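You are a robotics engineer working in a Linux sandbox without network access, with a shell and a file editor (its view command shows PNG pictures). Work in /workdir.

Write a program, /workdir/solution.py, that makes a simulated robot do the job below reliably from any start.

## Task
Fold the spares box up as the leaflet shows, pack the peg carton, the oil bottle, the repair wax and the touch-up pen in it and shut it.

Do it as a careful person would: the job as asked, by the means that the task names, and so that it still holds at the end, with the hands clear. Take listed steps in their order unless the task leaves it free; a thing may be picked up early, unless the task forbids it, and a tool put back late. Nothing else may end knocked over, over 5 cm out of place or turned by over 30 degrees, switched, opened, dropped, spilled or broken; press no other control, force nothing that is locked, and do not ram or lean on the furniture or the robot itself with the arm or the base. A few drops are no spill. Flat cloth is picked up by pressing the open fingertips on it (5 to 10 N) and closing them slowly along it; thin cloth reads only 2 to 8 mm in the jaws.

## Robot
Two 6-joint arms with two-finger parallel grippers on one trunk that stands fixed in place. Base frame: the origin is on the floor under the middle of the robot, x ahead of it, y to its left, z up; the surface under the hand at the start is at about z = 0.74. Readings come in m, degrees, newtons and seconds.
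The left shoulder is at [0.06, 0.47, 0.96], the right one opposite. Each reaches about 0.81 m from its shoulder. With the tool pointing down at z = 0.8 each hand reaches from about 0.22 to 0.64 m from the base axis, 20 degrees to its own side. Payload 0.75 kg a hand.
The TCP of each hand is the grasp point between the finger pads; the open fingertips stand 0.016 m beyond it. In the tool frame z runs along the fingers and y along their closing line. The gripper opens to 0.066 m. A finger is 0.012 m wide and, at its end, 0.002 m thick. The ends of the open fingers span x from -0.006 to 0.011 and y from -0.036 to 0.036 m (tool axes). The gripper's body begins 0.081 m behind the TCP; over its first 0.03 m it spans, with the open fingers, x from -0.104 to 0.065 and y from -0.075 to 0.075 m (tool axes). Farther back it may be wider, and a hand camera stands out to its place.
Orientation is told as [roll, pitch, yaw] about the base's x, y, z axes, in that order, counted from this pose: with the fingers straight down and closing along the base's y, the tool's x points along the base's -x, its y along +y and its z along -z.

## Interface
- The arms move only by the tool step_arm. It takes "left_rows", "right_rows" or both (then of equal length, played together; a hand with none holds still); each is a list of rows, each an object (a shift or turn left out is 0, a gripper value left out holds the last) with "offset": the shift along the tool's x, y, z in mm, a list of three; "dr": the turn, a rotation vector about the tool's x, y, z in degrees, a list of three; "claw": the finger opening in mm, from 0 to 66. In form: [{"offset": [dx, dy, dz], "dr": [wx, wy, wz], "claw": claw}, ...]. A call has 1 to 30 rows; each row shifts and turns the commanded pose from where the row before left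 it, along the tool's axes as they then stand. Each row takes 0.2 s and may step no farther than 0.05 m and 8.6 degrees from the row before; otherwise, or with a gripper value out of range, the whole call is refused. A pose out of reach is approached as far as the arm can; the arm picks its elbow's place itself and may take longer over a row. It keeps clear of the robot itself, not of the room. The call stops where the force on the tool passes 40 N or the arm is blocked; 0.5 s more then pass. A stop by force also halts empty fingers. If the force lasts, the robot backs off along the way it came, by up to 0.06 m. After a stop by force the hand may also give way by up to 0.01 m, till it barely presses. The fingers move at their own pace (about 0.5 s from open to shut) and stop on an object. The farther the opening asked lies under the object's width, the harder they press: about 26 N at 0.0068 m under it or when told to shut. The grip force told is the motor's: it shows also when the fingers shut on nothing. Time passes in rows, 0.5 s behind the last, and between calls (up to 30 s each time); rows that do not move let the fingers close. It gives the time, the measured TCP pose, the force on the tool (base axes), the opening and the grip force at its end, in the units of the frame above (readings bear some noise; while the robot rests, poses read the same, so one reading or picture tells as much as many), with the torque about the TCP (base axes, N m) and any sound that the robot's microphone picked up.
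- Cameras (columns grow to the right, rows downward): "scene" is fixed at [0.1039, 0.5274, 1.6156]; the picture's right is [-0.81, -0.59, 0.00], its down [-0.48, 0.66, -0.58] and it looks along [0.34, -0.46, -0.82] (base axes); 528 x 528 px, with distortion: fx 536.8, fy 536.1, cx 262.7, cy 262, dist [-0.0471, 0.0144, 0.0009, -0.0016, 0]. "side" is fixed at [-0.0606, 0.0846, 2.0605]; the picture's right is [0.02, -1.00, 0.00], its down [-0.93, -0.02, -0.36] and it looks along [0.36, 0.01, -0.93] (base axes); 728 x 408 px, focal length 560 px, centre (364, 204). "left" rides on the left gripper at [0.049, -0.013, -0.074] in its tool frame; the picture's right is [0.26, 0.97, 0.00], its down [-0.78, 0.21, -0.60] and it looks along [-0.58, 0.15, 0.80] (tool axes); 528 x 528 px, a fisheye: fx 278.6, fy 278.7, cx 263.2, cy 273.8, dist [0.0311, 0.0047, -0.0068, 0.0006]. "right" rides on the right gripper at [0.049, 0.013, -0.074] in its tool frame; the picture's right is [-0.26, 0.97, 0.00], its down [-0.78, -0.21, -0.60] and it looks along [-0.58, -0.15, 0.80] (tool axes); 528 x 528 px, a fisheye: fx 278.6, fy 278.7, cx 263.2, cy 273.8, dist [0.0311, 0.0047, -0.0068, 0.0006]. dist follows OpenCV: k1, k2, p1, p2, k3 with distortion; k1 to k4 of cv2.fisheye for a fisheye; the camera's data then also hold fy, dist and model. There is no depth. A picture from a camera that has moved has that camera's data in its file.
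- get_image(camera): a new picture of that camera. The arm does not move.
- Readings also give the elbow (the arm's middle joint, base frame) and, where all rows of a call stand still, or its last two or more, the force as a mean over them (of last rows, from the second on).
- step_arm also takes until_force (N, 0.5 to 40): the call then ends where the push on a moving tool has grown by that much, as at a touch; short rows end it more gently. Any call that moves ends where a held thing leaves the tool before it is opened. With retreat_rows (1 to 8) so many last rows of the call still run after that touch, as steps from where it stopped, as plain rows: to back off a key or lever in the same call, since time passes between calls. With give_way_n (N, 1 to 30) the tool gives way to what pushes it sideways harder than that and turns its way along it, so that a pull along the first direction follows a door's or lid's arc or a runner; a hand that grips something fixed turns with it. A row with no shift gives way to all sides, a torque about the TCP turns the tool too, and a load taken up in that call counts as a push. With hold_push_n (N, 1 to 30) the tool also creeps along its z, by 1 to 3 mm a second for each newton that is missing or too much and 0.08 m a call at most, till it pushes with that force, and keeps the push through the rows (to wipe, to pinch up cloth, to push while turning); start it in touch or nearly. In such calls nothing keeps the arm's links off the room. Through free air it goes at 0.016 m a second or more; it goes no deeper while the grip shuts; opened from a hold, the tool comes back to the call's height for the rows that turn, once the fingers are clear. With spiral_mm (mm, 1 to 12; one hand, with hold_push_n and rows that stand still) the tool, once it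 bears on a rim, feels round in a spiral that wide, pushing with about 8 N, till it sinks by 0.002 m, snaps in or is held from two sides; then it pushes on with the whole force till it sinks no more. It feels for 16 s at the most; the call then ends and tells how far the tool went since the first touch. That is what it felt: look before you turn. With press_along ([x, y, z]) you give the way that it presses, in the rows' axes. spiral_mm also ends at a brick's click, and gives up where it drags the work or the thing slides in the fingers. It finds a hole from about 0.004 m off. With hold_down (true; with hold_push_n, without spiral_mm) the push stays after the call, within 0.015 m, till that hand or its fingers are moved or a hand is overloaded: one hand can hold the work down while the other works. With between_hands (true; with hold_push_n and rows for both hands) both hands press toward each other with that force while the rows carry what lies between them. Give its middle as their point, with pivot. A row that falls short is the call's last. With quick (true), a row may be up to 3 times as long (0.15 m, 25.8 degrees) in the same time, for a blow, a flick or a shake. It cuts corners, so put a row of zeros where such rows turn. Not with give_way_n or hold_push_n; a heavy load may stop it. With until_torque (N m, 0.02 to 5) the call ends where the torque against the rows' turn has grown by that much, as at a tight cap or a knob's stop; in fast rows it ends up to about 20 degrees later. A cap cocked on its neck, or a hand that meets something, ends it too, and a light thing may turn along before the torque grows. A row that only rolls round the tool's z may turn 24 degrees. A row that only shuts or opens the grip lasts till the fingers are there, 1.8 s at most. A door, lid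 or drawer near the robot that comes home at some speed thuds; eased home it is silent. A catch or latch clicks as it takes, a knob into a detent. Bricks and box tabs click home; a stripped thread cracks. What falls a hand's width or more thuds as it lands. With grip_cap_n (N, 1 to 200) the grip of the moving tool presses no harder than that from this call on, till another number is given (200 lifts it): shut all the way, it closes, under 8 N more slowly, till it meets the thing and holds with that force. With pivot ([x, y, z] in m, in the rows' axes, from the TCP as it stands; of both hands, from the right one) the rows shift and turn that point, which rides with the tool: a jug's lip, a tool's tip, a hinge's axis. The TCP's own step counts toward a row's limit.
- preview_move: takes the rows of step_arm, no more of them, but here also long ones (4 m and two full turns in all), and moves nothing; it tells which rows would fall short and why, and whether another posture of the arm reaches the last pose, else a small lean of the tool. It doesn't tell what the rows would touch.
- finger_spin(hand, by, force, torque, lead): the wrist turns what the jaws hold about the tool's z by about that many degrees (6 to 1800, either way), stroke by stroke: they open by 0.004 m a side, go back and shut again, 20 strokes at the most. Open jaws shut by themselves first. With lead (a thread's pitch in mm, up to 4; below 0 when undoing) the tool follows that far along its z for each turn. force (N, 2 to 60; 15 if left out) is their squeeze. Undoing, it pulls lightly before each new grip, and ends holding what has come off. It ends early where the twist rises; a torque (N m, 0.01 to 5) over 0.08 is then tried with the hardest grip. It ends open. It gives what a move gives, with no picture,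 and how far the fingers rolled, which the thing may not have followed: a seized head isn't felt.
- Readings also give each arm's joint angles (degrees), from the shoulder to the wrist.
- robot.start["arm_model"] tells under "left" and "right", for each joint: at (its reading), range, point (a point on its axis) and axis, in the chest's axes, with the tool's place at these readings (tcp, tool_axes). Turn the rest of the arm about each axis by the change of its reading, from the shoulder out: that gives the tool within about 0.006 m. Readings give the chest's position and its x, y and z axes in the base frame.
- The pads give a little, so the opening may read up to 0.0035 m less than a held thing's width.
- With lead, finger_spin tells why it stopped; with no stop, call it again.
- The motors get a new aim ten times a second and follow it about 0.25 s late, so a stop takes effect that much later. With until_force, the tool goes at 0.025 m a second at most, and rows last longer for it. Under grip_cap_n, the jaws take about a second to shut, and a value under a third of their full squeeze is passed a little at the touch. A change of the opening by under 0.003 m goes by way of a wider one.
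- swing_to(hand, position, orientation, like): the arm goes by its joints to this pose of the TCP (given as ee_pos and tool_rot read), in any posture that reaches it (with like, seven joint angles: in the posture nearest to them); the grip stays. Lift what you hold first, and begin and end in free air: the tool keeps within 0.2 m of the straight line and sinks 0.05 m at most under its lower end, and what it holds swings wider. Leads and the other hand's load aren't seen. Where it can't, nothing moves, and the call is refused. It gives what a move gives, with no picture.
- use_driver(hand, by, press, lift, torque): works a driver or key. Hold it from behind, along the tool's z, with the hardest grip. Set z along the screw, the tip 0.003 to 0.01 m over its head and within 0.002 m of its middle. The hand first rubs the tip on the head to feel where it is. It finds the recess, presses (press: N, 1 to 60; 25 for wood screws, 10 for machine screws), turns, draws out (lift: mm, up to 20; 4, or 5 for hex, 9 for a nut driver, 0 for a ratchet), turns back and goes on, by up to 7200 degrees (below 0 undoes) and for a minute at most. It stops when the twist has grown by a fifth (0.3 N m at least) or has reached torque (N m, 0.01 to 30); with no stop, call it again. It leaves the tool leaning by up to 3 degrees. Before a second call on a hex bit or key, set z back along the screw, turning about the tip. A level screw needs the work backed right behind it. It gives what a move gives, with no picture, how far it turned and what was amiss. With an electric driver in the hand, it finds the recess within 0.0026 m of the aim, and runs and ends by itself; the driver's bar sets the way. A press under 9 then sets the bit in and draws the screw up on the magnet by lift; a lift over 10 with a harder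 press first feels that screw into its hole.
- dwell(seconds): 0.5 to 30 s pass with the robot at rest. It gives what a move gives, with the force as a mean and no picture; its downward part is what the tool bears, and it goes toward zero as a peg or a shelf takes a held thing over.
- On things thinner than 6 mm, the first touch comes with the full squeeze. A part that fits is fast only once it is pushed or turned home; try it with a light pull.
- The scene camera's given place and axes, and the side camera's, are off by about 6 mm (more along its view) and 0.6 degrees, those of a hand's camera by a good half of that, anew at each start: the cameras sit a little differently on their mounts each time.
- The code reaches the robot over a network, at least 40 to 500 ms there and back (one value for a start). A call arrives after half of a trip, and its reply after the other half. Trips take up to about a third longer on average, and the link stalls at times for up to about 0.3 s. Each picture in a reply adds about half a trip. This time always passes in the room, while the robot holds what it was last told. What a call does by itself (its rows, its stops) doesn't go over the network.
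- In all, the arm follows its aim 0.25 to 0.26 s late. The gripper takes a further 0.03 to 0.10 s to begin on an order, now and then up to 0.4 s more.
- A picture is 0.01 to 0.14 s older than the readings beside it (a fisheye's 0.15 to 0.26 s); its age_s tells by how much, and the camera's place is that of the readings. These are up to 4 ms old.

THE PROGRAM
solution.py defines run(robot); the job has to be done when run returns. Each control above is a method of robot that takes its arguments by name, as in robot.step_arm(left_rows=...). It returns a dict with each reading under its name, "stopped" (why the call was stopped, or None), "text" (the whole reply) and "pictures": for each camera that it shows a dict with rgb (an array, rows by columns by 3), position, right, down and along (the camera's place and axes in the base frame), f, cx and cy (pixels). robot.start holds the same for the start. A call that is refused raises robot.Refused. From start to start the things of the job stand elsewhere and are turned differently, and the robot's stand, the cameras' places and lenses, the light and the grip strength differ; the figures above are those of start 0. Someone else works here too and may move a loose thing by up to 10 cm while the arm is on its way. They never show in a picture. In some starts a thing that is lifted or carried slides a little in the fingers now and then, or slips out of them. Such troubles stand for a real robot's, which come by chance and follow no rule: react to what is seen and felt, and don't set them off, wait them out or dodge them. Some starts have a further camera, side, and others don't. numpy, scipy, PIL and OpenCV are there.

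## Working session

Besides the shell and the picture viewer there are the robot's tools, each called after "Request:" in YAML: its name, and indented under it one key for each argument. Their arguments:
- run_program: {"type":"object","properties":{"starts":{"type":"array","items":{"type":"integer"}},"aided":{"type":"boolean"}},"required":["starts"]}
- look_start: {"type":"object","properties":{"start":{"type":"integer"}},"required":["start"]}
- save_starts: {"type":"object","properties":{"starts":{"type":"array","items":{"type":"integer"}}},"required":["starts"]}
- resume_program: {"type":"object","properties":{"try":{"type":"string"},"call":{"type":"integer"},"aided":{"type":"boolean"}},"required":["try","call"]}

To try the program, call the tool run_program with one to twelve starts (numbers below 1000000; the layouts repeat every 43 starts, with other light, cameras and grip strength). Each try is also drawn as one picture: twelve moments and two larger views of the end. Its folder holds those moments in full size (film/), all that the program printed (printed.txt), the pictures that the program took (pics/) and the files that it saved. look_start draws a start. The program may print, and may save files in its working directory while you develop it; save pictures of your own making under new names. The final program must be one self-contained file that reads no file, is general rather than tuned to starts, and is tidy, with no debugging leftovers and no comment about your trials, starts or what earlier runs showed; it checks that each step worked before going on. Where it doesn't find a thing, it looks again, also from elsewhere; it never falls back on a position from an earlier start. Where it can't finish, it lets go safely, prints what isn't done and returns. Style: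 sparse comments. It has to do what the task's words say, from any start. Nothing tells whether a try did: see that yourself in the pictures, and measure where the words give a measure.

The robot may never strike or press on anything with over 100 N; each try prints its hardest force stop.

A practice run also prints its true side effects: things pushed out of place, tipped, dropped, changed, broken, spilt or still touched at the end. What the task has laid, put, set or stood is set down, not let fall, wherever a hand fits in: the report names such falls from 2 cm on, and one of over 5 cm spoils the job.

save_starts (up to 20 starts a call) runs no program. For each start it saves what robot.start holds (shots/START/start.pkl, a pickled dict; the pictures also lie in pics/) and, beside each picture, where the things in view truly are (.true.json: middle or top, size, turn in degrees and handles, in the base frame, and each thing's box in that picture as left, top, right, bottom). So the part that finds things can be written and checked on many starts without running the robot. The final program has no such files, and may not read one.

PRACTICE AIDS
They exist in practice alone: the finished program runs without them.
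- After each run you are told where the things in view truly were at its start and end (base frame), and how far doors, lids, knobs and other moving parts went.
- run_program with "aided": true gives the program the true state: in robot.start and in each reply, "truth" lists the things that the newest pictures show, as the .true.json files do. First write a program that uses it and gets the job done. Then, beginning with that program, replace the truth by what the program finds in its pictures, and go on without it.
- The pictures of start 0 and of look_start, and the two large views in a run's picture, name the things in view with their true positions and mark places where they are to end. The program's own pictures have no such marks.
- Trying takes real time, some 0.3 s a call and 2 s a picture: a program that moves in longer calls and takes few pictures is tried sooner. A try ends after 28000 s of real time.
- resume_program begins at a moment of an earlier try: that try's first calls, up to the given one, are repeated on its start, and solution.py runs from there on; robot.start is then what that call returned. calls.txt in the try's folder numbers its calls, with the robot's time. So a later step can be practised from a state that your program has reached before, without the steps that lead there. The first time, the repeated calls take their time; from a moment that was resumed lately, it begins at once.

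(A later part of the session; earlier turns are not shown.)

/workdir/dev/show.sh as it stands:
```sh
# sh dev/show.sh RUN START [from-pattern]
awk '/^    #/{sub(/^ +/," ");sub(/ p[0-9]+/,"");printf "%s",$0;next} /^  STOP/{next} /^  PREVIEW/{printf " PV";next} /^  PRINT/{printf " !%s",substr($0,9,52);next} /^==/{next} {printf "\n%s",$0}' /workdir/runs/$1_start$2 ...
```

Request:
resume_program:
  try: "069_start100"
  call: 324
  aided: true

```text
start 100: the program ran to its end; ended at 689 s after 61 calls; force stops 1, the hardest at 40 N; side effects: none; picture: runs/073_start100/film.png
truly, at the start (base frame, m): spares box middle [0.306, -0.127, 0.741], turned -174.0 degrees; peg carton middle [0.26, 0.096, 0.753], turned 6.0 degrees; spares box inside top [0.307, -0.129, 0.743], turned -174.0 degrees; oil bottle middle [0.363, 0.17, 0.753], turned -93.0 degrees; repair wax middle [0.27, 0.174, 0.751], turned -21.0 degrees; touch-up pen middle [0.48, 0.105, 0.748], turned 161.0 degrees; screw-in leg middle [0.35, 0.275, 0.789], turned -90.0 degrees; screw-in leg middle [0.26, 0.275, 0.789], turned -90.0 degrees; screw-in leg middle [0.35, 0.362, 0.789], turned -90.0 degrees; screw-in leg middle [0.26, 0.362, 0.789], turned -90.0 degrees; orange locking pin middle [0.44, 0.315, 0.759], turned -90.0 degrees; orange locking pin middle [0.49, 0.315, 0.759], turned -90.0 degrees; orange locking pin middle [0.44, 0.365, 0.759], turned -90.0 degrees; spares box back wall middle [0.317, -0.228, 0.741], turned to -0.0 degrees (shut 90.0, open 0.0); orange locking pin middle [0.49, 0.365, 0.759], turned -90.0 degrees; spares box left side middle [0.421, -0.115, 0.741], turned to 0.0 degrees (shut 90.0, open 0.0)
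truly, at the end (base frame, m): spares box middle [0.372, -0.138, 0.741], turned 175.0 degrees; peg carton middle [0.26, 0.096, 0.753], turned 6.0 degrees; spares box inside top [0.372, -0.139, 0.743], turned 175.0 degrees; oil bottle middle [0.363, 0.17, 0.753], turned -93.0 degrees; repair wax middle [0.27, 0.174, 0.751], turned -21.0 degrees; touch-up pen middle [0.48, 0.105, 0.748], turned 161.0 degrees; spares box wall top middle [0.378, -0.065, 0.79], turned to 82.0 degrees (shut 90.0, open 0.0); spares box front wall middle [0.379, -0.061, 0.766], turned to 89.4 degrees (shut 90.0, open 0.0); spares box inner wall middle [0.378, -0.068, 0.767], turned to 97.0 degrees (shut 90.0, open 0.0); spares box right back ear middle [0.299, -0.21, 0.766], turned to 79.4 degrees (shut 90.0, open 0.0); spares box lid middle [0.354, -0.333, 0.741], turned to -0.0 degrees (shut 90.0, open 0.0); spares box right front ear middle [0.316, -0.059, 0.766], turned to 89.6 degrees (shut 90.0, open 0.0); spares box left back ear middle [0.43, -0.223, 0.766], turned to 77.0 degrees (shut 90.0, open 0.0); spares box back wall middle [0.363, -0.238, 0.741], turned to -0.0 degrees (shut 90.0, open 0.0); spares box right lid wing middle [0.249, -0.327, 0.742], turned to 1.0 degrees (shut 90.0, open 0.0); spares box lid flap middle [0.346, -0.424, 0.742], turned to 0.2 degrees (shut 90.0, open 0.0)
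truly, parts that move: spares box back wall turns from 90 (shut) to 0 (open) degrees: -0 at the start, -1 to 0.2 on the way, -0 at the end; spares box left side turns from 90 (shut) to 0 (open) degrees: 0 at the start, 0 to 89.2 on the way, 88.8 at the end; spares box front wall turns from 90 (shut) to 0 (open) degrees: 89.2 at the start, 50.7 to 89.9 on the way, 89.4 at the end; spares box inner wall turns from 90 (shut) to 0 (open) degrees: 100.9 at the start, 55 to 107.8 on the way, 97 at the end; spares box wall top turns from 90 (shut) to 0 (open) degrees: 72 at the start, 55.9 to 82 on the way, 82 at the end; spares box right front ear turns from 90 (shut) to 0 (open) degrees: 89.6 at the start, 89.3 to 89.6 on the way, 89.6 at the end; spares box left back ear turns from 90 (shut) to 0 (open) degrees: 77.4 at the start, 77 to 77.4 on the way, 77 at the end; spares box left front ear turns from 90 (shut) to 0 (open) degrees: 89.6 at the start, 83.6 to 89.6 on the way, 89.6 at the end
The box is folded, packed and shut.
```

```bash
cd /workdir; sh dev/show.sh 073 100; grep -v swing runs/073_start100/trace.txt | cut -c1-170 | sed -n 14,26p
```

```text
at stop -16,73,3 w22.5 F0,-3,5 21,-30,2 w0.0 F-1,-1,5 {'back': 0, 'fs': 89, 'lid': 0, 'fbe': 77, 'fw': 1, 'nbe': 80, 'ffe': 90, 'front': 89, 'rim': 72, 'inner': 101, 'flap': 0, 'ns': 89, 'nfe': 90, 'nw': 1} #32
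roll_front #354 t672 B367,-136,-5 d-0.3,0.4,-0.3 a0.77 front90/90 rim64/80 inner84/99 fs90/89? ffe83/90 ns90/89? nfe84/90
press_front #366 t684 B367,-137,-5 d-0.2,-0.1,-0.3 a0.76 !The box is folded, packed and shut.
END t689 cpu10 back-0 fs89 lid-0 fbe77 fw1 nbe79 ffe90 front89 rim82 inner97 flap0 ns89 nfe90 nw1

#333 t625 L-6,69,8 aim-4,70,12 w23.4 F2,-5,0|R0,-18,5 aim0,-18,7 w0.0 F1,1,14|B373,-143,-9,0 fs88 ffe90 front88 rim79 inner86 ns88
#334 t629 L-5,74,7 aim-1,73,14 w8.7 F-1,0,4|R1,-21,5 aim1,-21,7 w0.0 F1,1,14|B372,-140,-8,0 rim72 inner108
#335 t632 L-2,71,4 aim-1,67,12 w22.2 F2,-5,3|R1,-21,5 aim1,-21,7 w0.0 F1,0,14|B372,-140,-8,0 rim76 inner103
#336 t636 L-1,75,4 aim2,73,13 w8.7 F2,-3,2|R3,-22,5 aim3,-21,7 w0.0 F0,0,16|B370,-139,-7,0 
#337 t638 L3,70,5 aim2,66,12 w22.8 F0,1,1|R3,-23,5 aim3,-22,7 w0.0 F1,0,13|B370,-138,-7,0 rim78 inner101
#338 t642 L4,74,4 aim5,72,10 w8.7 F2,-3,6|R3,-23,5 aim3,-22,7 w0.0 F1,-1,14|B369,-138,-6,0 
#339 t645 L5,71,4 aim4,66,12 w22.8 F2,-5,0|R3,-23,5 aim3,-22,7 w0.0 F0,-1,14|B369,-138,-6,0 
#340 t649 L4,75,4 aim8,71,16 w8.7 F0,1,0|R5,-24,5 aim5,-23,7 w0.0 F0,0,13|B367,-137,-5,0 rim80
#341 t652 L10,69,4 aim8,65,12 w22.8 F2,-5,0|R5,-24,5 aim5,-23,7 w0.0 F0,1,13|B367,-137,-5,0 inner99
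#342 t654 L16,81,19 aim9,81,16 w65.4 F2,-4,-2|R5,-24,5 aim5,-23,7 w0.0 F-1,1,14|B367,-137,-5,0 
#343 t657 L21,83,79 aim16,81,75 w65.4 F2,-5,-1|R5,-24,5 aim5,-23,7 w0.0 F0,0,14|B367,-137,-5,0 
#344 t659 L21,83,79 aim16,81,75 w65.4 F2,-5,0|R5,-25,74 aim5,-24,75 w0.0 F0,0,0|B367,-137,-5,0 
#346 t664 L9,151,127 aim6,148,125 w65.4 F-2,1,-2|R5,-25,74 aim5,-24,75 w0.0 F-1,0,0|B367,-137,-5,0 
```

```bash
cd /workdir && ls && ls src dev && wc -l src/* && grep -n click runs/073_start100/trace.txt | head -20
```

```text
dev
pics
runs
shots
solution.py
src
start0
v
dev:
all.sh
bench.py
bench2.py
dry.py
dryfrom.py
ed.py
endshots.py
feas.py
feas2.py
film.py
final_062.py
final_067.py
fit0.py
g.py
glances.py
hand.py
inbox.py
kin.py
lay.py
lib0.py
lib1.py
lint.py
loc.py
looks.py
main.py
main1.py
main2.py
main_b.py
mk.py
mont.py
moved.py
old_first_steps.py
old_h_steps.py
ov.py
resurvey.py
roommap.py
routes.py
show.sh
sim.py
spares.py
synth.py
top.py
tr.sh
truth_eyes.py
u.py
why.py

src:
a_base.py
b_box.py
c_arm.py
d_rig.py
e_picture.py
f_eyes.py
g_hands.py
h_steps.py
i_pack.py
j_job.py
   68 src/a_base.py
  149 src/b_box.py
  155 src/c_arm.py
  186 src/d_rig.py
  162 src/e_picture.py
  251 src/f_eyes.py
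  129 src/g_hands.py
  345 src/h_steps.py
  182 src/i_pack.py
  207 src/j_job.py
 1834 total
35:#357 t678 L1,68,52 aim0,67,53 w0.0 F1,-2,19|R-13,-153,124 aim-13,-152,125 w66.0 F0,0,0|B367,-137,-5,1 click, clickrim82 inner97
```

```bash
cd /workdir && cat src/h_steps.py
```

```text
class Folder(Hands):
    """The single moves of the folding."""

    def drag(self, spots, goal):
        """Press on the flat card and slide it to the goal; it takes two hands to turn it."""
        start, plan = self.box, {}
        line = [Place(*place) for place in np.linspace((start.x, start.y, start.yaw), goal, 13)]
        for arm, options in spots.items():
            on_table = [spot for spot in options if start.at(*spot, 0)[0] > self.table.near + 0.03
                        and min(place.at(*spot, 0)[1] for place in line) > self.table.right + 0.02]
            plans = self.holds(arm, on_table, 7, (30, 40, 20) if arm is self.left else (0, 10, 20, 30))
            for ways in plans:
                path = [place.at(*start.local(ways[1].at)) for place in line]
                pull = np.interp(norm(path[-1] - path[0]), (0, 0.05), (0, 3.5))
                ways += [Way(b, push=pull * unit(b - a) - 7 * UP) for a, b in zip(path, path[1:])]
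            ways = self.begin(arm, plans)
            self.move({arm: ways[:2]})
            self.rig.bear_down(arm)
            plan[arm] = ways[2:]
        self.eyes.expect({}, goal)
        self.move(plan)
        self.catch_up(*spots)

    def catch_up(self, *arms):
        for _ in range(3):
            if max(norm((arm.aim()[0] - arm.pose()[0])[:2]) for arm in arms) < 0.004:
                break
            for arm in arms:
                self.rig.correct(arm, np.eye(3)[:2], 2)
            self.move({arm: [Way(push=arm.push)] for arm in arms})

    def square_up(self, goal):
        if abs(self.box.yaw - goal[2]) >= 4 and self.box.y < goal[1] + 0.05:
            with suppress(NoRoom):
                return self.drag({self.left: [(0, 145), (0, 110), (-60, 130), (-60, 90)],
                                  self.right: [(75, -150), (60, -190), (0, -215)]}, goal)
            self.leave(self.left)
        self.drag({self.right: [(0, -55)]}, (*goal[:2], self.box.yaw))

    def shift(self, s, place):
        """Take the tray by a side wall, which also sets that wall upright, and slide it to the given place."""
        R, name, plans = self.right, f'{SIDE[s]} side', []
        spot, end = self.box.on(name, s * 116, -10), Place(*place).at(s * HALF_X, -10, 26)
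        for lean in (15, 25, 5, 35):
            axes = self.hand(R, lean, -4 * s)
            plans.append([Way(spot + 0.045 * UP, axes, 40), Way(spot, pace=12), Way(claw=0, rows=5),
                          Way(end, rz(place[2] - self.box.yaw) @ axes, rows=3, pace=12), Way(rows=2),
                          Way(claw=40, rows=3), Way(end + 0.06 * UP)])
        ways = self.begin(R, plans, self.box.raised(*set(NAMES) - set(family('lid'))))
        self.eyes.expect({name: 86} if name in self.eyes.doubts else {}, place)
        self.move({R: ways[:-2]})
        self.catch_up(R)
        self.move({R: ways[-2:]})

    def ease_side(self, s):
        """Hold a side wall flat and raise the blank's other edge, so that the crease between takes a set."""
        arm = self.right if s < 0 else self.left
        holder, out, reach = self.rig.other(arm), (-s, 0, 0), 2 * HALF_X + WALL
        flat = self.box.folds[f'{SIDE[-s]} side'] < 6
        force = 7 if flat else 4

        def plans():
            for scoop, lean in itertools.product((8, 5), (28, 20, 36, 12, 44)):
                def at(*stage):
                    return self.about((s * HALF_X, 0, -1), out, self.hand(arm, lean, -s * scoop), *stage)
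                outside = at(reach + 7, 0)
                ways = [replace(outside, at=outside.at + 0.03 * UP)]
                for top in (24, 45)[not flat:]:
                    ways += [replace(outside, pace=6), replace(at(reach, 0, force), rows=5),
                             replace(at(reach, 0, force), rows=2),
                             *[at(reach, angle, force, 1.2) for angle in (1, 2, *np.linspace(4, top, top // 4))],
                             *[replace(at(reach, angle, force * 0.6), pace=20) for angle in range(top - 8, 7, -8)],
                             replace(at(reach + 8, 6), rows=3)]
                yield ways
        ways = self.work(arm, plans, partial(self.holds, holder, [(s * 112, 0), (s * 112, 25 * holder.side)]))
        self.eyes.expect({'near side': 15, 'far side': 15 * (s > 0)})
        self.move({arm: ways, holder: [Way(push=holder.push, rows=5),
                                       Way(push=holder.push + self.box.axes @ out * force / 2, rows=5)]})

    def crease(self, arm, ways, seconds, folds):
        """Hold the fold at its deepest for a while: the last four waypoints let it spring back."""
        self.eyes.expect(folds)
        self.move({arm: ways[:-4]})
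        self.rig.dwell(seconds)
        self.move({arm: ways[-4:]})

    def fold_side(self, s):
        R, name = self.right, f'{SIDE[s]} side'

        def plans():
            rest = self.box.folds[name]
            first = max(rest - (12 if rest < 30 else 18), 0)
            for scoop, lean in itertools.product((14, 8, 4, 0, -5) if rest > 18 else (14, 8, 4), (28, 20, 36, 12, 44)):
                def at(*stage):
                    return self.about((s * HALF_X, -8, 0), (s, 0, 0), self.hand(R, lean, s * scoop), *stage)
                outside = at(WALL * cos(rest - first) + 9, first)
                yield [replace(outside, at=outside.at + 0.035 * UP), replace(outside, pace=6),
                       replace(at(44, first, 3), rows=3),
                       *[at(np.interp(angle, (0, 45), (43, 35)), angle, np.interp(angle, (20, 60), (3, 0)),
                            np.interp(angle, (0, 30, 120, 140), (2, 5, 7, 9)))
                         for angle in np.linspace(first + 7, 141, 19)],
                       replace(at(38, 100), rows=3), at(40, 70), at(45, 50), Way(at(45, 50).at + 0.05 * UP)]
        self.crease(R, self.work(R, plans, partial(self.holds, self.left, [(0, 30), (-20, 45)])), 15,
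                    {name: 82, ear(s, 1): -6, ear(s, -1): -6})

    def ear_holds(self, arm, end):
        spots = [(0, -30 * end), (-20, -45 * end), (0, 0)]
        return partial(self.holds, self.rig.other(arm), spots, 18, spins=(0, 90, -90))

    def fold_ear(self, s, end):
        """Start low and far out on the ear, so that it gives way before its side wall does."""
        arm = self.left if end > 0 else self.right
        side, name = f'{SIDE[s]} side', ear(s, end)

        def plans():
            first = self.box.folds[name] - 16
            for (scoop, late), lean in itertools.product(((8, 8), (3, 3), (2, -8)), (25, 18, 32, 10, 40, 47)):
                def at(angle, force=0.0):
                    box = self.box.folded({name: angle, side: np.interp(angle, (0, 30), (self.box.folds[side], 90))})
                    return self.touch(self.hand(arm, lean, s * np.interp(angle, (30, 110), (scoop, late))), box, name,
                                      s * np.interp(angle, (40, 100), (106, 114)),
                                      end * np.interp(angle, (30, 110), (117, 111)), force, 30, s * arm.side)
                outside = at(first)
                yield [replace(outside, at=outside.at + 0.05 * UP), replace(outside, pace=12),
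                       *[at(angle, np.interp(angle, (-20, 10, 130), (0, 2, 4)))
                         for angle in np.linspace(first + 8, 143 + 5 * s, 17)],
                       replace(at(100), rows=2), at(75), at(58), Way(at(58).at + 0.06 * UP)]
        self.crease(arm, self.work(arm, plans, self.ear_holds(arm, end)), 4, {side: 75, name: 80})

    def pinch_ear(self, s, end):
        """Push an ear on over with one finger and pinch it toward its side wall, which the other finger backs."""
        arm = self.left if end > 0 else self.right
        side, name = f'{SIDE[s]} side', ear(s, end)

        def plans():
            box, inward, first = self.box.folded({side: 90}), -s * self.box.axes[:, 0], self.box.folds[name] - 18
            for lean, tilt in itertools.product((25, 18, 32, 10, 40, 47), (0, -5)):
                def at(angle, pushing=False):
                    force = pushing * np.interp(angle, (first + 8, 120, 150), (0, 4, 7))
                    way = self.touch(axes, box.folded({name: angle}), name, s * 110, end * 114, force, 0,
                                     np.sign(axes[:, 1] @ inward))
                    claw = HALF_X + CARD / 2 - s * box.local(way.at)[0] + np.interp(angle, (80, 120, 140), (32, 18, 0))
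                    return replace(way, at=way.at - inward * claw / 2 * MM, claw=min(claw, OPEN),
                                   push=way.push - inward * (way.push @ inward) * (90 < angle < 135))
                axes = self.hand(arm, lean, tilt)
                yield [replace(at(first), at=at(first).at - 0.045 * axes[:, 2]), replace(at(first), pace=12),
                       *[at(angle, True) for angle in np.linspace(first + 8, 156, 14)],
                       replace(at(125), rows=3), replace(at(100), rows=2), at(70), Way(at(70).at - 0.05 * axes[:, 2])]
        holds = self.wall_holds if self.box.folds['inner'] > 70 else self.ear_holds(arm, end)
        self.crease(arm, self.work(arm, plans, holds), 4, {name: 92})

    def ease_front(self):
        """Hold the front wall flat and tip the tray up by a side wall, so that the front crease takes a set."""
        R, pivot = self.right, np.array([0, HALF_Y, 0])

        def plans():
            grip, loose = np.array([HALF_X + 1, -12, 29]), self.box.on('far side', 119, -12)
            for lean, tilt in itertools.product((38, 30, 22, 46), (-4, -8)):
                def at(angle, force):
                    return Way(self.box.at(*(pivot + rx(-angle) @ (grip - pivot))), self.hand(R, lean - angle, tilt), 0,
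                               self.box.axes @ rx(-angle) @ UP * force, pace=10)
                yield [Way(loose + 0.04 * UP, self.hand(R, lean, tilt), 44), Way(loose, pace=12),
                       replace(at(0, 0), rows=5), *[at(angle, min(angle / 4, 3.5)) for angle in range(3, 40, 6)],
                       replace(at(42, 3.5), rows=10), *[at(angle, 0) for angle in (30, 20, 10, 2)],
                       Way(claw=44, rows=3)]
        ways = self.work(R, plans, partial(self.holds, self.left, [(0, 108)]))
        self.eyes.expect({'front': 20, 'far side': 85})
        self.move({R: ways})

    def at_front(self, plan):
        """Hold the tray's floor and bring the left hand to the front wall, in any posture that serves."""
        def plans():
            return itertools.starmap(plan, itertools.product((-20, -28, -12, -34, -16, -6, -39), (-90, 90)))
        return self.work(self.left, plans, partial(self.holds, self.right, [(0, -25), (15, -30)], spins=(-90, 90, 0)))

    def stroke(self, posture, y, z, claw, lean, *push):
        """The left hand with its inner fingertip at that y and z of the box, pushing along these two."""
        axes = self.hand(self.left, lean, *posture)
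        return Way(self.box.at(-8, y, z) + self.corner(axes, claw, (0, -1, 0)), axes, claw,
                   self.box.axes @ [0, *push], rows=3, pace=10)

    def raise_front(self):
        def plan(*posture):
            _, y, z = self.box.local(self.box.on('inner', 0, 176, -1.5))
            return [self.stroke(posture, *stage) for stage in (
                (y + 14, z + 25, 0, 30, 0, 0), (y + 12, max(z - 16, 4), 0, 30, 0, 0),
                (y - 6, max(z - 12, 6), 0, 30, -2, 0), (158, 32, 0, 30, -2, 1), (135, 60, 0, 28, -3, 1.5),
                (96, 80, 0, 24, -3, 1), (94, 80, 0, 24, -3, 1),
                (145, 60, 0, 28, 0, 0), (180, 55, 0, 30, 0, 0), (185, 85, 0, 30, 0, 0))]
        ways = self.at_front(plan)
        self.eyes.expect({'front': 40})
        self.move({self.left: ways})

    def crease_rim(self):
        """Take the inner wall and the rim loosely between the fingers, so that the lower of their creases gives."""
        def plan(*posture):
            def at(front, rim=0, claw=2, back=0.0):
                slope = self.box.axes @ rx(front + rim - 90) @ self.box.axes.T
                return Way(self.box.folded({'front': front}).on('front', -8, 124) + slope @ UP * back,
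                           slope @ self.hand(self.left, 0, *posture), claw, pace=15)
            rest = self.box.folds['front']
            bent = max(self.box.folds['rim'] + self.box.folds['inner'], 42 - rest)
            return [at(rest, bent, 44, 0.07), at(rest, bent, 44), replace(at(rest, bent), rows=5),
                    *[at(*stage) for stage in np.linspace((rest, bent), (10, 94), 14)],
                    at(25, 50), replace(at(25, 50, 30), rows=3), at(25, 50, 30, 0.03), at(25, 50, 30, 0.07)]
        self.crease(self.left, self.at_front(plan), 3, {'front': 25, 'rim': 48, 'inner': 5})

    def roll_front(self):
        """Stand the front wall up, roll its top over the ears and squeeze its two layers together."""
        L = self.left
        stages = [(165, 75, 0, 30, 0, 0), (160, 42, 0, 30, 0, 0), (135, 43, 0, 30, -2, 1), (106, 59, 0, 28, -3, 0),
                  (77, 65, 20, 22, -4, -2), (54, 59, 46, 12, -3, -5), (43, 49, 46, 6, -2, -9), (45, 38, 44, 3, 0, -11)]
        if self.box.folds['rim'] + self.box.folds['inner'] > 85:
            # The inner wall lies on the ears already, so the outer finger has to stand the front wall up.
            stages = [(85, 100, 66, 36, 0, 0), (78, 67, 66, 36, 0, 0), (50, 67, 66, 36, -2, 0), (27, 66, 66, 36, -3, 0),
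                      (38, 50, 46, 22, -3, 0), (43, 38, 38, 12, -2, -6)]
        stages += [(50, 27, 30, 2, 0, -11), (54, 18, 25, 1, 0, -10), (56, 10, 23, 0, 0, -7), (73.5, 11, 0, 0, 0, 0)]
        *ways, squeeze = self.at_front(lambda *posture: [self.stroke(posture, *stage) for stage in stages])
        self.eyes.expect(dict.fromkeys(FRONT[:3], 85))
        self.move({L: ways})
        for rise, rock in ((6, 3), (9, -4), (5, 6), (12, -6)):
            spot = np.r_[squeeze.at[:2], L.pose()[0][2] + rise * MM]
            # Under a lighter squeeze the fingers stroke the tabs down into their slots.
            pushes = [self.box.axes @ push for push in ((0, 0, -11), (0, rock, -15), (0, 0, -15))]
            self.move({L: [Way(spot, claw=0, rows=5), *[Way(claw=6, push=push, rows=3) for push in pushes]]})
            if self.locked():
                break
            self.move({L: [Way(push=-3 * UP, rows=3), replace(ways[-1], at=None, push=(0, 0, 0)), ways[-1]]})
        self.move({L: [Way(), Way(rows=2), Way(claw=OPEN, rows=3), Way(spot + 0.01 * self.box.axes[:, 1])]})

    def locked(self):
        """Whether the tabs have clicked home. From then on the front half of the tray stands square."""
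        clicked = 'click' in self.rig.heard
        if clicked:
            self.eyes.fix(dict.fromkeys([*FRONT[:3], 'near side', 'far side', ear(1, 1), ear(-1, 1)], 90))
        return clicked

    def press_front(self):
        """Press on the wall's top, which sets the tabs all the way down in their slots."""
        self.press(self.left, self.holds(self.left, [(0, HALF_Y - 5)], 22, (20, 12, 28, 36), height=WALL + 3))
        self.rig.dwell(0.5)

    def raise_back(self):
        """Tip the tray up by its front wall while the table keeps the back wall flat."""
        R, plans = self.right, []
        pivot, grip = np.array([0, -HALF_Y, 2]), np.array([0, HALF_Y - 3.3, 16])
        for tilt, spin in itertools.product((0, -10, -20), (-90, 90)):
            def at(angle, force=0.0):
                axes = self.box.axes @ rx(angle) @ self.box.axes.T @ self.hand(R, 0, tilt, spin)
                return Way(self.box.at(*(pivot + rx(angle) @ (grip - pivot))), axes, 0, -force * UP, pace=15)
            down = replace(at(0), claw=40, pace=12)
            above = replace(down, at=down.at + 0.055 * UP)
            plans.append([above, down, replace(at(0), rows=5),
                          *[at(angle, 3 + angle / 25) for angle in range(6, 97, 6)], replace(at(96, 7), rows=40),
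                          *[at(angle) for angle in range(90, -1, -6)], replace(down, rows=3), above])
        self.make_way(self.left, AFAR)
        ways = self.begin(R, plans)
        self.eyes.expect({'back': 38})
        self.move({R: ways})

    def wall_holds(self):
        """Stand astride the front wall, press on the box's floor and grip the wall."""
        plans = []
        for tilt, spin in itertools.product((-20, -28, -10, -34), (90, -90)):
            axes = self.hand(self.left, 0, tilt, spin)
            spot = self.box.at(0, HALF_Y - 3.3, CARD) + self.corner(axes)
            plans.append([Way(spot + 0.06 * UP, axes, 36), Way(spot + 0.004 * UP, pace=12), Way(claw=16, rows=2),
                          Way(spot, push=-15 * UP, rows=2), Way(claw=0, push=-15 * UP, rows=3)])
        return plans

    @staticmethod
    def gripping(box, name, beyond, along, slant, flip, claw=0, back=0.0):
        """Fingertips on both faces of a wing or the flap, coming from the lid's free end at a slant."""
        _, crease, out, _ = PANELS[name]
        rot = box.frames()[name][0]
        toward, across = rot @ [-sin(slant) * (out[0] or 1), cos(slant), 0], rot[:, 2] * flip
        spot = box.on(name, crease[0] + out[0] * beyond, along if out[0] else crease[1] - beyond)
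        return Way(spot - back * toward, np.stack([np.cross(across, toward), across, toward], 1), claw, pace=15)

    def bend(self, name):
        """Grip a wing or the flap and turn it about its crease."""
        s = PANELS[name][2][0]
        approaches = list(itertools.product((24, 17, 11), (s,)) if s else itertools.product((0, -15, 15), (1, -1)))

        def plans():
            rest, back = self.box.folds[name], self.box.folds['back']
            for top, approach in itertools.product((140, 128, 116), approaches):
                def at(angle, *more):
                    dip = 0 if s else np.interp(angle, (55, top), (0, back - 17))
                    box = self.box.folded({name: angle, 'back': back - dip})
                    return self.gripping(box, name, 22 if s else 11, -235, *approach, *more)
                yield [at(rest, 44, 0.04), at(rest, 44), replace(at(rest), rows=5),
                       *[at(angle) for angle in np.linspace(rest, top, 16)],
                       at(100), at(75), replace(at(75, 24), rows=3), at(75, 24, 0.04)]
        self.crease(self.right, self.work(self.right, plans, self.wall_holds), 4, {name: 78})

    def wring(self, name):
        """Take a standing wing between its edge and its crease, and turn it on over."""
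        s = PANELS[name][2][0]

        def plans():
            first = self.box.folds[name] - 10
            for slant in (24, 17, 11):
                def at(angle, *more):
                    way = self.gripping(self.box.folded({name: angle - 90}), name, -12, -215, slant, s, *more)
                    return replace(way, at=way.at + way.axes[:, 1] * s * np.interp(angle, (60, 90), (0.012, 0.019)))
                yield [at(first, OPEN, 0.05), at(first, OPEN), replace(at(first, 28), rows=4),
                       *[at(angle, 28) for angle in np.linspace(first, 155, 15)],
                       at(130, 28), replace(at(130, OPEN), rows=3), at(110, OPEN), at(110, OPEN, 0.065)]
        self.crease(self.right, self.work(self.right, plans, self.wall_holds), 2, {name: 95})

    def shut(self):
        """Push the lid over with one hand while the other leads the flap in behind the front wall."""
        L, R = self.left, self.right

        def plans():
            rest = self.box.folds['back'], self.box.folds['lid']
            for lean, tilt in itertools.product((55, 45), (0, -12)):
                def at(back, lid, force):
                    axes = self.hand(R, np.interp(back + lid, (70, 160), (lean + 10, lean - 20)), tilt)
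                    return self.touch(axes, self.box.folded({'back': back, 'lid': lid}), 'lid', 0, -235, force)
                stages = [*np.linspace(rest, (90, max(rest[1], 36)), 7)[1:],
                          *np.linspace((90, max(rest[1], 42)), (90, 60), 4)]
                first = at(*rest, 0.5)
                yield [Way(first.at - 0.035 * self.box.axes[:, 1], first.axes, 0), first,
                       *[at(*stage, 2.5) for stage in stages],
                       *[replace(at(90, lid, 3), rows=2) for lid in range(66, 91, 6)], replace(at(90, 90, 12), rows=4)]

        def finger(y, z, push=0):
            return Way(self.box.at(0, y, z), push=self.box.axes @ [0, -push, 0], rows=2, pace=10)
        ways = self.work(R, plans, partial(self.holds, L, [(0, HALF_Y - 4)], 10, (48, 40), height=WALL + 3))
        self.eyes.expect({'back': 89, 'lid': 92, 'flap': 87})
        self.move({R: ways[:-6]})
        self.move({L: [finger(80, 60), finger(90, 90)]})
        self.move({R: ways[-6:-5]})
        self.move({L: [finger(70, 82, 2), finger(57, 82, 3.5)]})
        self.move({R: ways[-5:-4], L: [finger(59, 67, 2.5)]})
        self.move({R: ways[-4:-3], L: [finger(65, 64, 1.5)]})
        # The flap has to spring back against the wall before its edge comes down to the spares.
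        self.move({L: [finger(90, 70), finger(125, 90)]})
        self.move({R: ways[-3:-2]})
        if R.pose()[0][2] < R.aim()[0][2] + 0.012:
            self.move({R: ways[-2:]})
```

```bash
cd /workdir && cat runs/073_start100/trace.txt | cut -c1-200; cat src/j_job.py
```

```text
#310 t581 L-13,73,74 aim-14,73,75 w23.1 F3,-7,-1|R21,-31,3 aim21,-31,3 w0.0 F-1,-1,2|B373,-140,-8,0 fs86 fbe77 nbe80 ffe84 front51 rim56 inner55 ns87 nfe89
#311 t584 L-13,73,74 aim-14,73,75 w23.1 F2,-6,-1|R23,-29,81 aim21,-31,75 w0.0 F-1,-1,0|B373,-140,-8,0 
#313 t586 L-14,74,75 aim-14,73,75 w23.1 F0,-1,-1|R107,-45,203 aim106,-45,196 w65.7 F0,1,0|B373,-140,-8,0 
swing 1.6s 30,6,0,128,-34,19,-65 -> 29,6,0,129,-34,19,-65
#314 t588 L-13,73,77 aim-14,73,75 w23.1 F-1,2,0|R81,-161,112 aim80,-161,108 w65.7 F-2,0,0|B373,-140,-8,0 
#316 t591 L-13,73,78 aim-14,73,75 w23.1 F-1,2,-1|R-8,-147,129 aim-9,-148,125 w65.7 F0,0,1|B373,-140,-8,0 
#318 t596 L-9,152,131 aim-10,152,125 w66.0 F0,0,0|R-8,-147,129 aim-9,-148,125 w65.7 F0,-1,0|B373,-140,-8,0 
roll_front
#323 t602 L-10,151,132 aim-8,151,125 w66.0 F-2,2,-1|R-9,-147,128 aim-9,-148,125 w65.7 F-1,0,0|B373,-140,-8,0 
#325 t608 L-9,150,133 aim-8,151,125 w66.0 F-2,1,-1|R95,-186,92 aim96,-187,94 w0.0 F2,0,-1|B373,-140,-8,0 
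swing 1.6s 25,9,0,127,-34,-21,-17 -> 25,10,0,127,-33,-20,-17
#326 t609 L-9,150,133 aim-8,151,125 w66.0 F-2,2,0|R133,-72,174 aim132,-70,178 w0.0 F1,1,-2|B373,-140,-8,0 
#328 t613 L-9,150,133 aim-8,151,125 w66.0 F-1,1,0|R0,-20,37 aim0,-21,37 w0.0 F1,0,0|B373,-140,-8,0 
#329 t615 L-9,150,133 aim-8,151,125 w66.0 F-2,1,0|R1,-20,5 aim0,-21,7 w0.0 F1,1,12|B373,-140,-8,0 
#332 t619 L4,107,91 aim5,111,84 w66.0 F-1,0,0|R1,-21,5 aim0,-21,7 w0.0 F1,1,14|B373,-140,-8,0 
#333 t625 L-6,69,8 aim-4,70,12 w23.4 F2,-5,0|R0,-18,5 aim0,-18,7 w0.0 F1,1,14|B373,-143,-9,0 fs88 ffe90 front88 rim79 inner86 ns88
#334 t629 L-5,74,7 aim-1,73,14 w8.7 F-1,0,4|R1,-21,5 aim1,-21,7 w0.0 F1,1,14|B372,-140,-8,0 rim72 inner108
#335 t632 L-2,71,4 aim-1,67,12 w22.2 F2,-5,3|R1,-21,5 aim1,-21,7 w0.0 F1,0,14|B372,-140,-8,0 rim76 inner103
#336 t636 L-1,75,4 aim2,73,13 w8.7 F2,-3,2|R3,-22,5 aim3,-21,7 w0.0 F0,0,16|B370,-139,-7,0 
#337 t638 L3,70,5 aim2,66,12 w22.8 F0,1,1|R3,-23,5 aim3,-22,7 w0.0 F1,0,13|B370,-138,-7,0 rim78 inner101
#338 t642 L4,74,4 aim5,72,10 w8.7 F2,-3,6|R3,-23,5 aim3,-22,7 w0.0 F1,-1,14|B369,-138,-6,0 
#339 t645 L5,71,4 aim4,66,12 w22.8 F2,-5,0|R3,-23,5 aim3,-22,7 w0.0 F0,-1,14|B369,-138,-6,0 
#340 t649 L4,75,4 aim8,71,16 w8.7 F0,1,0|R5,-24,5 aim5,-23,7 w0.0 F0,0,13|B367,-137,-5,0 rim80
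#341 t652 L10,69,4 aim8,65,12 w22.8 F2,-5,0|R5,-24,5 aim5,-23,7 w0.0 F0,1,13|B367,-137,-5,0 inner99
#342 t654 L16,81,19 aim9,81,16 w65.4 F2,-4,-2|R5,-24,5 aim5,-23,7 w0.0 F-1,1,14|B367,-137,-5,0 
#343 t657 L21,83,79 aim16,81,75 w65.4 F2,-5,-1|R5,-24,5 aim5,-23,7 w0.0 F0,0,14|B367,-137,-5,0 
#344 t659 L21,83,79 aim16,81,75 w65.4 F2,-5,0|R5,-25,74 aim5,-24,75 w0.0 F0,0,0|B367,-137,-5,0 
#346 t664 L9,151,127 aim6,148,125 w65.4 F-2,1,-2|R5,-25,74 aim5,-24,75 w0.0 F-1,0,0|B367,-137,-5,0 
#348 t667 L10,151,128 aim6,148,125 w65.4 F-1,1,-2|R135,-76,220 aim134,-73,220 w66.0 F0,0,0|B367,-137,-5,0 
swing 1.6s 25,4,0,126,-40,19,-9 -> 25,5,0,127,-40,19,-9
#349 t669 L10,151,128 aim6,148,125 w65.4 F0,1,-1|R110,-192,134 aim109,-191,134 w66.0 F-1,-1,0|B367,-137,-5,0 
#351 t672 L10,151,129 aim6,148,125 w65.4 F0,1,-1|R-13,-153,123 aim-13,-152,125 w66.0 F0,-1,0|B367,-137,-5,0 
press_front
#356 t675 L2,65,90 aim0,67,83 w0.0 F1,0,0|R-13,-153,123 aim-13,-152,125 w66.0 F0,0,0|B367,-137,-5,0 
#357 t678 L1,68,52 aim0,67,53 w0.0 F1,-2,19|R-13,-153,124 aim-13,-152,125 w66.0 F0,0,0|B367,-137,-5,1 click, clickrim82 inner97
#358 t678 L1,68,52 aim0,67,53 w0.0 F1,-2,22|R-13,-153,124 aim-13,-152,125 w66.0 F0,0,0|B367,-137,-5,1 
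#359 t680 L4,68,76 aim1,68,75 w0.0 F3,-4,-1|R-12,-153,124 aim-13,-152,125 w66.0 F-1,0,0|B367,-137,-5,0 
#361 t682 L4,68,76 aim1,68,75 w0.0 F2,-2,0|R-12,-149,122 aim-11,-150,125 w66.0 F0,0,0|B367,-137,-5,0 
#363 t684 L-7,152,128 aim-10,150,125 w66.0 F0,0,-1|R-12,-149,123 aim-11,-150,125 w66.0 F2,1,0|B367,-137,-5,0 
#368 t687 L-7,162,219 aim-9,160,215 w66.0 F1,-1,0|R-12,-149,123 aim-11,-150,125 w66.0 F2,0,-1|B367,-137,-5,0 
#370 t689 L-7,162,219 aim-9,160,215 w66.0 F1,-1,0|R-13,-161,218 aim-11,-160,215 w66.0 F-1,-1,0|B367,-137,-5,0 


class Job(Packer):
    def survey(self):
        """Find the blank and the spares, and map the table."""
        for _ in range(3):
            self.eyes, pictures = Eyes(self.rig), []
            for arm in (self.right, self.left):
                pictures += [*self.tour(arm), *map(self.eyes.picture, self.eyes.fixed)]
            if self.eyes.calibrate(pictures):
                break
        else:
            raise Failed('the blank is nowhere to be seen')
        for arm in self.rig.arms:
            arm.error = self.eyes.errors[arm.name][6:]
            arm.joints = arm.joints + arm.error
        at_hand = norm(CELLS - [0.41, self.box.y + 0.26, TABLE]) < 0.3
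        views = [picture for picture in pictures if picture.arm is not self.right]
        self.spares = {name: spare for name in SIZES if (spare := find_spare(views, name, at_hand))}
        self.table = Table(pictures, [self.box, *self.spares.values()])
        self.eyes.brink = self.table.near + 0.005, self.table.right + 0.01
        self.mind()

    def places(self, *places, margin=0.085, twist=27):
        """These places for the box, then others ever farther from the first."""
        moves = corners(np.linspace(-30, 30, 5), np.linspace(-40, 40, 5), range(-twist, twist + 1, 9))
        around = [places[0] + move * (MM, MM, 1) for move in sorted(moves, key=lambda move: norm(move * (1, 1, 1.5)))]
        return [(max(x, self.table.near + margin), y, yaw) for x, y, yaw in (*places, *around[1:])]

    def taken(self, place):
        """Whether the box would touch something there."""
        loose = [spare.points() for spare in self.spares.values() if not spare.floor]
        others = cKDTree(np.vstack([self.table.clutter.data, *loose]))
        return others.query(Box(*place, self.box.folds).points())[0].min() < 0.008

    def go(self, place, tries=1):
        self.ensure(lambda: self.stands(*place), (), self.bring, place, tries=tries)

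    def stands(self, x, y, yaw):
        return abs(self.box.x - x) < 0.007 and abs(self.box.y - y) < 0.01 and abs(self.box.yaw - yaw) < 4

    def bring(self, place):
        walls = sorted((s for s in SIDE if self.box.folds[f'{SIDE[s]} side'] > 55),
                       key=lambda s: self.box.folds[f'{SIDE[s]} side'])
        if not walls:
            return self.square_up(place)
        try:
            self.shift(walls[0], place)
        except NoRoom:
            self.shift(walls[-1], place)

    def attempt(self, action, *args):
        """Do something and look at what came of it. Returns what went wrong, if anything."""
        box, aboard = self.box, [spare for spare in self.spares.values() if spare.floor]
        trouble = self.task = None
        try:
            action(*args)
        except Failed as failure:
            print(f'{action.__name__}: {failure}')
            trouble = failure
        self.mind()
        self.inspect()
        for spare in aboard:
            if self.spares[spare.name] is spare:
                x, y, _ = self.box.at(*box.local(spare.at(0, 0, 0)))
                self.note(Spare(x, y, spare.yaw + self.box.yaw - box.yaw, spare.name))
        self.mind()
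        return trouble

    def roomy(self, places):
        """The free places where the hands have good room for their task in their order, then the rest by room."""
        task, tight = self.task, []
        for place in places:
            room = self.room_at(place, *task) if task else 1
            if room > 0.002 and not self.taken(place):
                yield place
            elif room > -0.006:
                tight.append((self.taken(place), -room, place))
        yield from (place for _, _, place in sorted(tight, key=lambda option: option[:2]))

    def ensure(self, done, places, action, *args, tries=3):
        """Repeat an action till it shows, and move the box to another place if the hands lack room."""
        places = itertools.islice((place for place in self.roomy(places) if not self.stands(*place)), 6)
        while tries and not done():
            if isinstance(self.attempt(action, *args), NoRoom) and (place := next(places, None)):
                self.go(place, 2)
            else:
                tries -= 1
        return done()

    def fold(self, name, least, places, action, *args, enough=None):
        self.ensure(lambda: self.box.folds[name] > least, places, action, *args)
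        if self.box.folds[name] <= (least if enough is None else enough):
            raise Failed(f'the {name} stands at only {self.box.folds[name]:.0f} degrees')

    def lay_out(self):
        """Lay the blank square between the hands, with the spares out of its way."""
        def zone(y):
            fingers = corners(np.linspace(0.365, 0.395, 5), [y + 0.205], [TABLE + 0.02])
            return cKDTree(np.vstack([fingers, *[Box(x - dx, y, 0, self.box.folds).points() for dx in (0, 0.025)]]))

        def in_zone(y):
            return [name for name, spare in self.spares.items() if zone(y).query(spare.points())[0].min() < 0.008]
        x = self.flat_place[0]
        for name in in_zone(-0.14):
            self.ensure(lambda: name not in in_zone(-0.14), (), self.set_aside, name, zone(-0.135), tries=2)
        self.go(self.flat_place, 6)

    @property
    def flat_place(self):
        return max(0.398, self.table.near + 0.15), -0.14, 0

    def raise_sides(self):
        x, y, _ = self.flat_place
        places = self.places((x, y, 0), (x - 0.008, y + 0.015, 0), (x + 0.008, y + 0.015, 0), margin=0.142, twist=9)
        for s in (-1, 1):
            self.fold(f'{SIDE[s]} side', 8, places, self.ease_side, s, enough=5)
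        for s in (1, -1):
            self.fold(f'{SIDE[s]} side', 72, places, self.fold_side, s, enough=60)

    def fold_ears(self):
        for s, end in ((-1, -1), (-1, 1), (1, -1), (1, 1)):
            places = self.places(*[(0.4 - s * dx, y, 0) for dx, y in ((0.015, -0.135), (0.025, -0.12), (0.035, -0.11))])
            self.fold(ear(s, end), 50, places, self.fold_ear, s, end)
            self.fold(ear(s, end), 68 if end > 0 else 50, places, self.pinch_ear, s, end, enough=50)

    def fold_front(self):
        places = self.places((0.37, -0.135, -6), (0.375, -0.148, -13), (0.36, -0.155, -14), (0.37, -0.115, -5),
                             (0.385, -0.14, -18))
        self.fold('front', 6, self.places((0.385, -0.135, 0), (0.37, -0.15, 0)), self.ease_front, enough=4)
        self.go(places[0])
        self.fold('front', 22, places, self.raise_front)
        if not self.ensure(lambda: self.box.folds['rim'] + self.box.folds['inner'] > 35, places, self.crease_rim):
            raise Failed('the top of the front wall does not keep its fold')
        for _ in range(3):
            for s in SIDE:
                self.fold(f'{SIDE[s]} side', 78, (), self.shift, s, places[0], enough=70)
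            self.ensure(self.locked, places, self.roll_front, tries=1)
            if self.box.folds['front'] > 80:
                self.attempt(self.press_front)
            if self.locked():
                return
        raise Failed('the tabs did not click home')

    def fold_back(self):
        self.go(self.places((0.37, -0.1, -3))[0])
        for s in (1, -1):
            places = self.places((0.385 - s * 0.015, -0.1, 0), (0.385, -0.085, 0))
            self.fold(ear(s, -1), 87, places, self.pinch_ear, s, -1, enough=80)
        self.fold('back', 25, self.places((0.37, -0.105, -3), (0.38, -0.12, 0)), self.raise_back)

    def fold_lid(self):
        for s in (1, -1):
            name = f'{SIDE[s]} wing'
            places = self.places((0.37, -0.1, -3), (0.36, -0.09, -8)) if s > 0 else self.last_places
            if s < 0:
                self.go(places[0])
            self.fold(name, 55, places, self.bend, name)
            self.fold(name, 88, places, self.wring, name, enough=82)
        self.fold('flap', 62, self.last_places, self.bend, 'flap', enough=50)

    @property
    def last_places(self):
        return self.places((0.39, -0.08, 18), (0.38, -0.065, 22), (0.4, -0.07, 12), margin=0.1)

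    def pack_spares(self):
        places = self.places((0.355, -0.03, 20), (0.36, -0.055, 18), (0.37, -0.065, 10), *self.last_places[:3],
                             margin=0.1)
        self.search(*SIZES)
        for name in [*SLOTS, *SLOTS]:
            self.ensure(lambda: self.packed(name), places, self.pack, name, tries=2)
        for name in SLOTS:
            if not self.spares[name].floor:
                raise Failed(f'the {name} is not in the box')

    def is_shut(self):
        return self.box.folds['back'] > 82 and self.box.folds['back'] + self.box.folds['lid'] > 177

    def shut_lid(self):
        if not self.ensure(self.is_shut, self.last_places, self.shut, tries=4):
            raise Failed('the lid does not stay shut')

    def steps(self):
        return [self.survey, self.lay_out, self.raise_sides, self.fold_ears, self.fold_front, self.fold_back,
                self.fold_lid, self.pack_spares, self.shut_lid]

    def withdraw(self):
        """Open the hands and take them clear of the work."""
        for arm in self.rig.arms:
            try:
                self.leave(arm)
                self.begin(arm, self.views(arm, (160, 200, 240), (215, 170, 125)))
            except Failed as failure:
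                print(f'The {arm.name} hand is not clear: {failure}')


def run(robot):
    job = Job(robot)
    steps = job.steps()
    try:
        while steps:
            steps[0]()
            del steps[0]
        print('The box is folded, packed and shut.')
    except (Failed, robot.Refused) as failure:
        print(f'Stopped: {failure}. Not done:', ', '.join(step.__name__.replace('_', ' ') for step in steps))
    job.withdraw()
```

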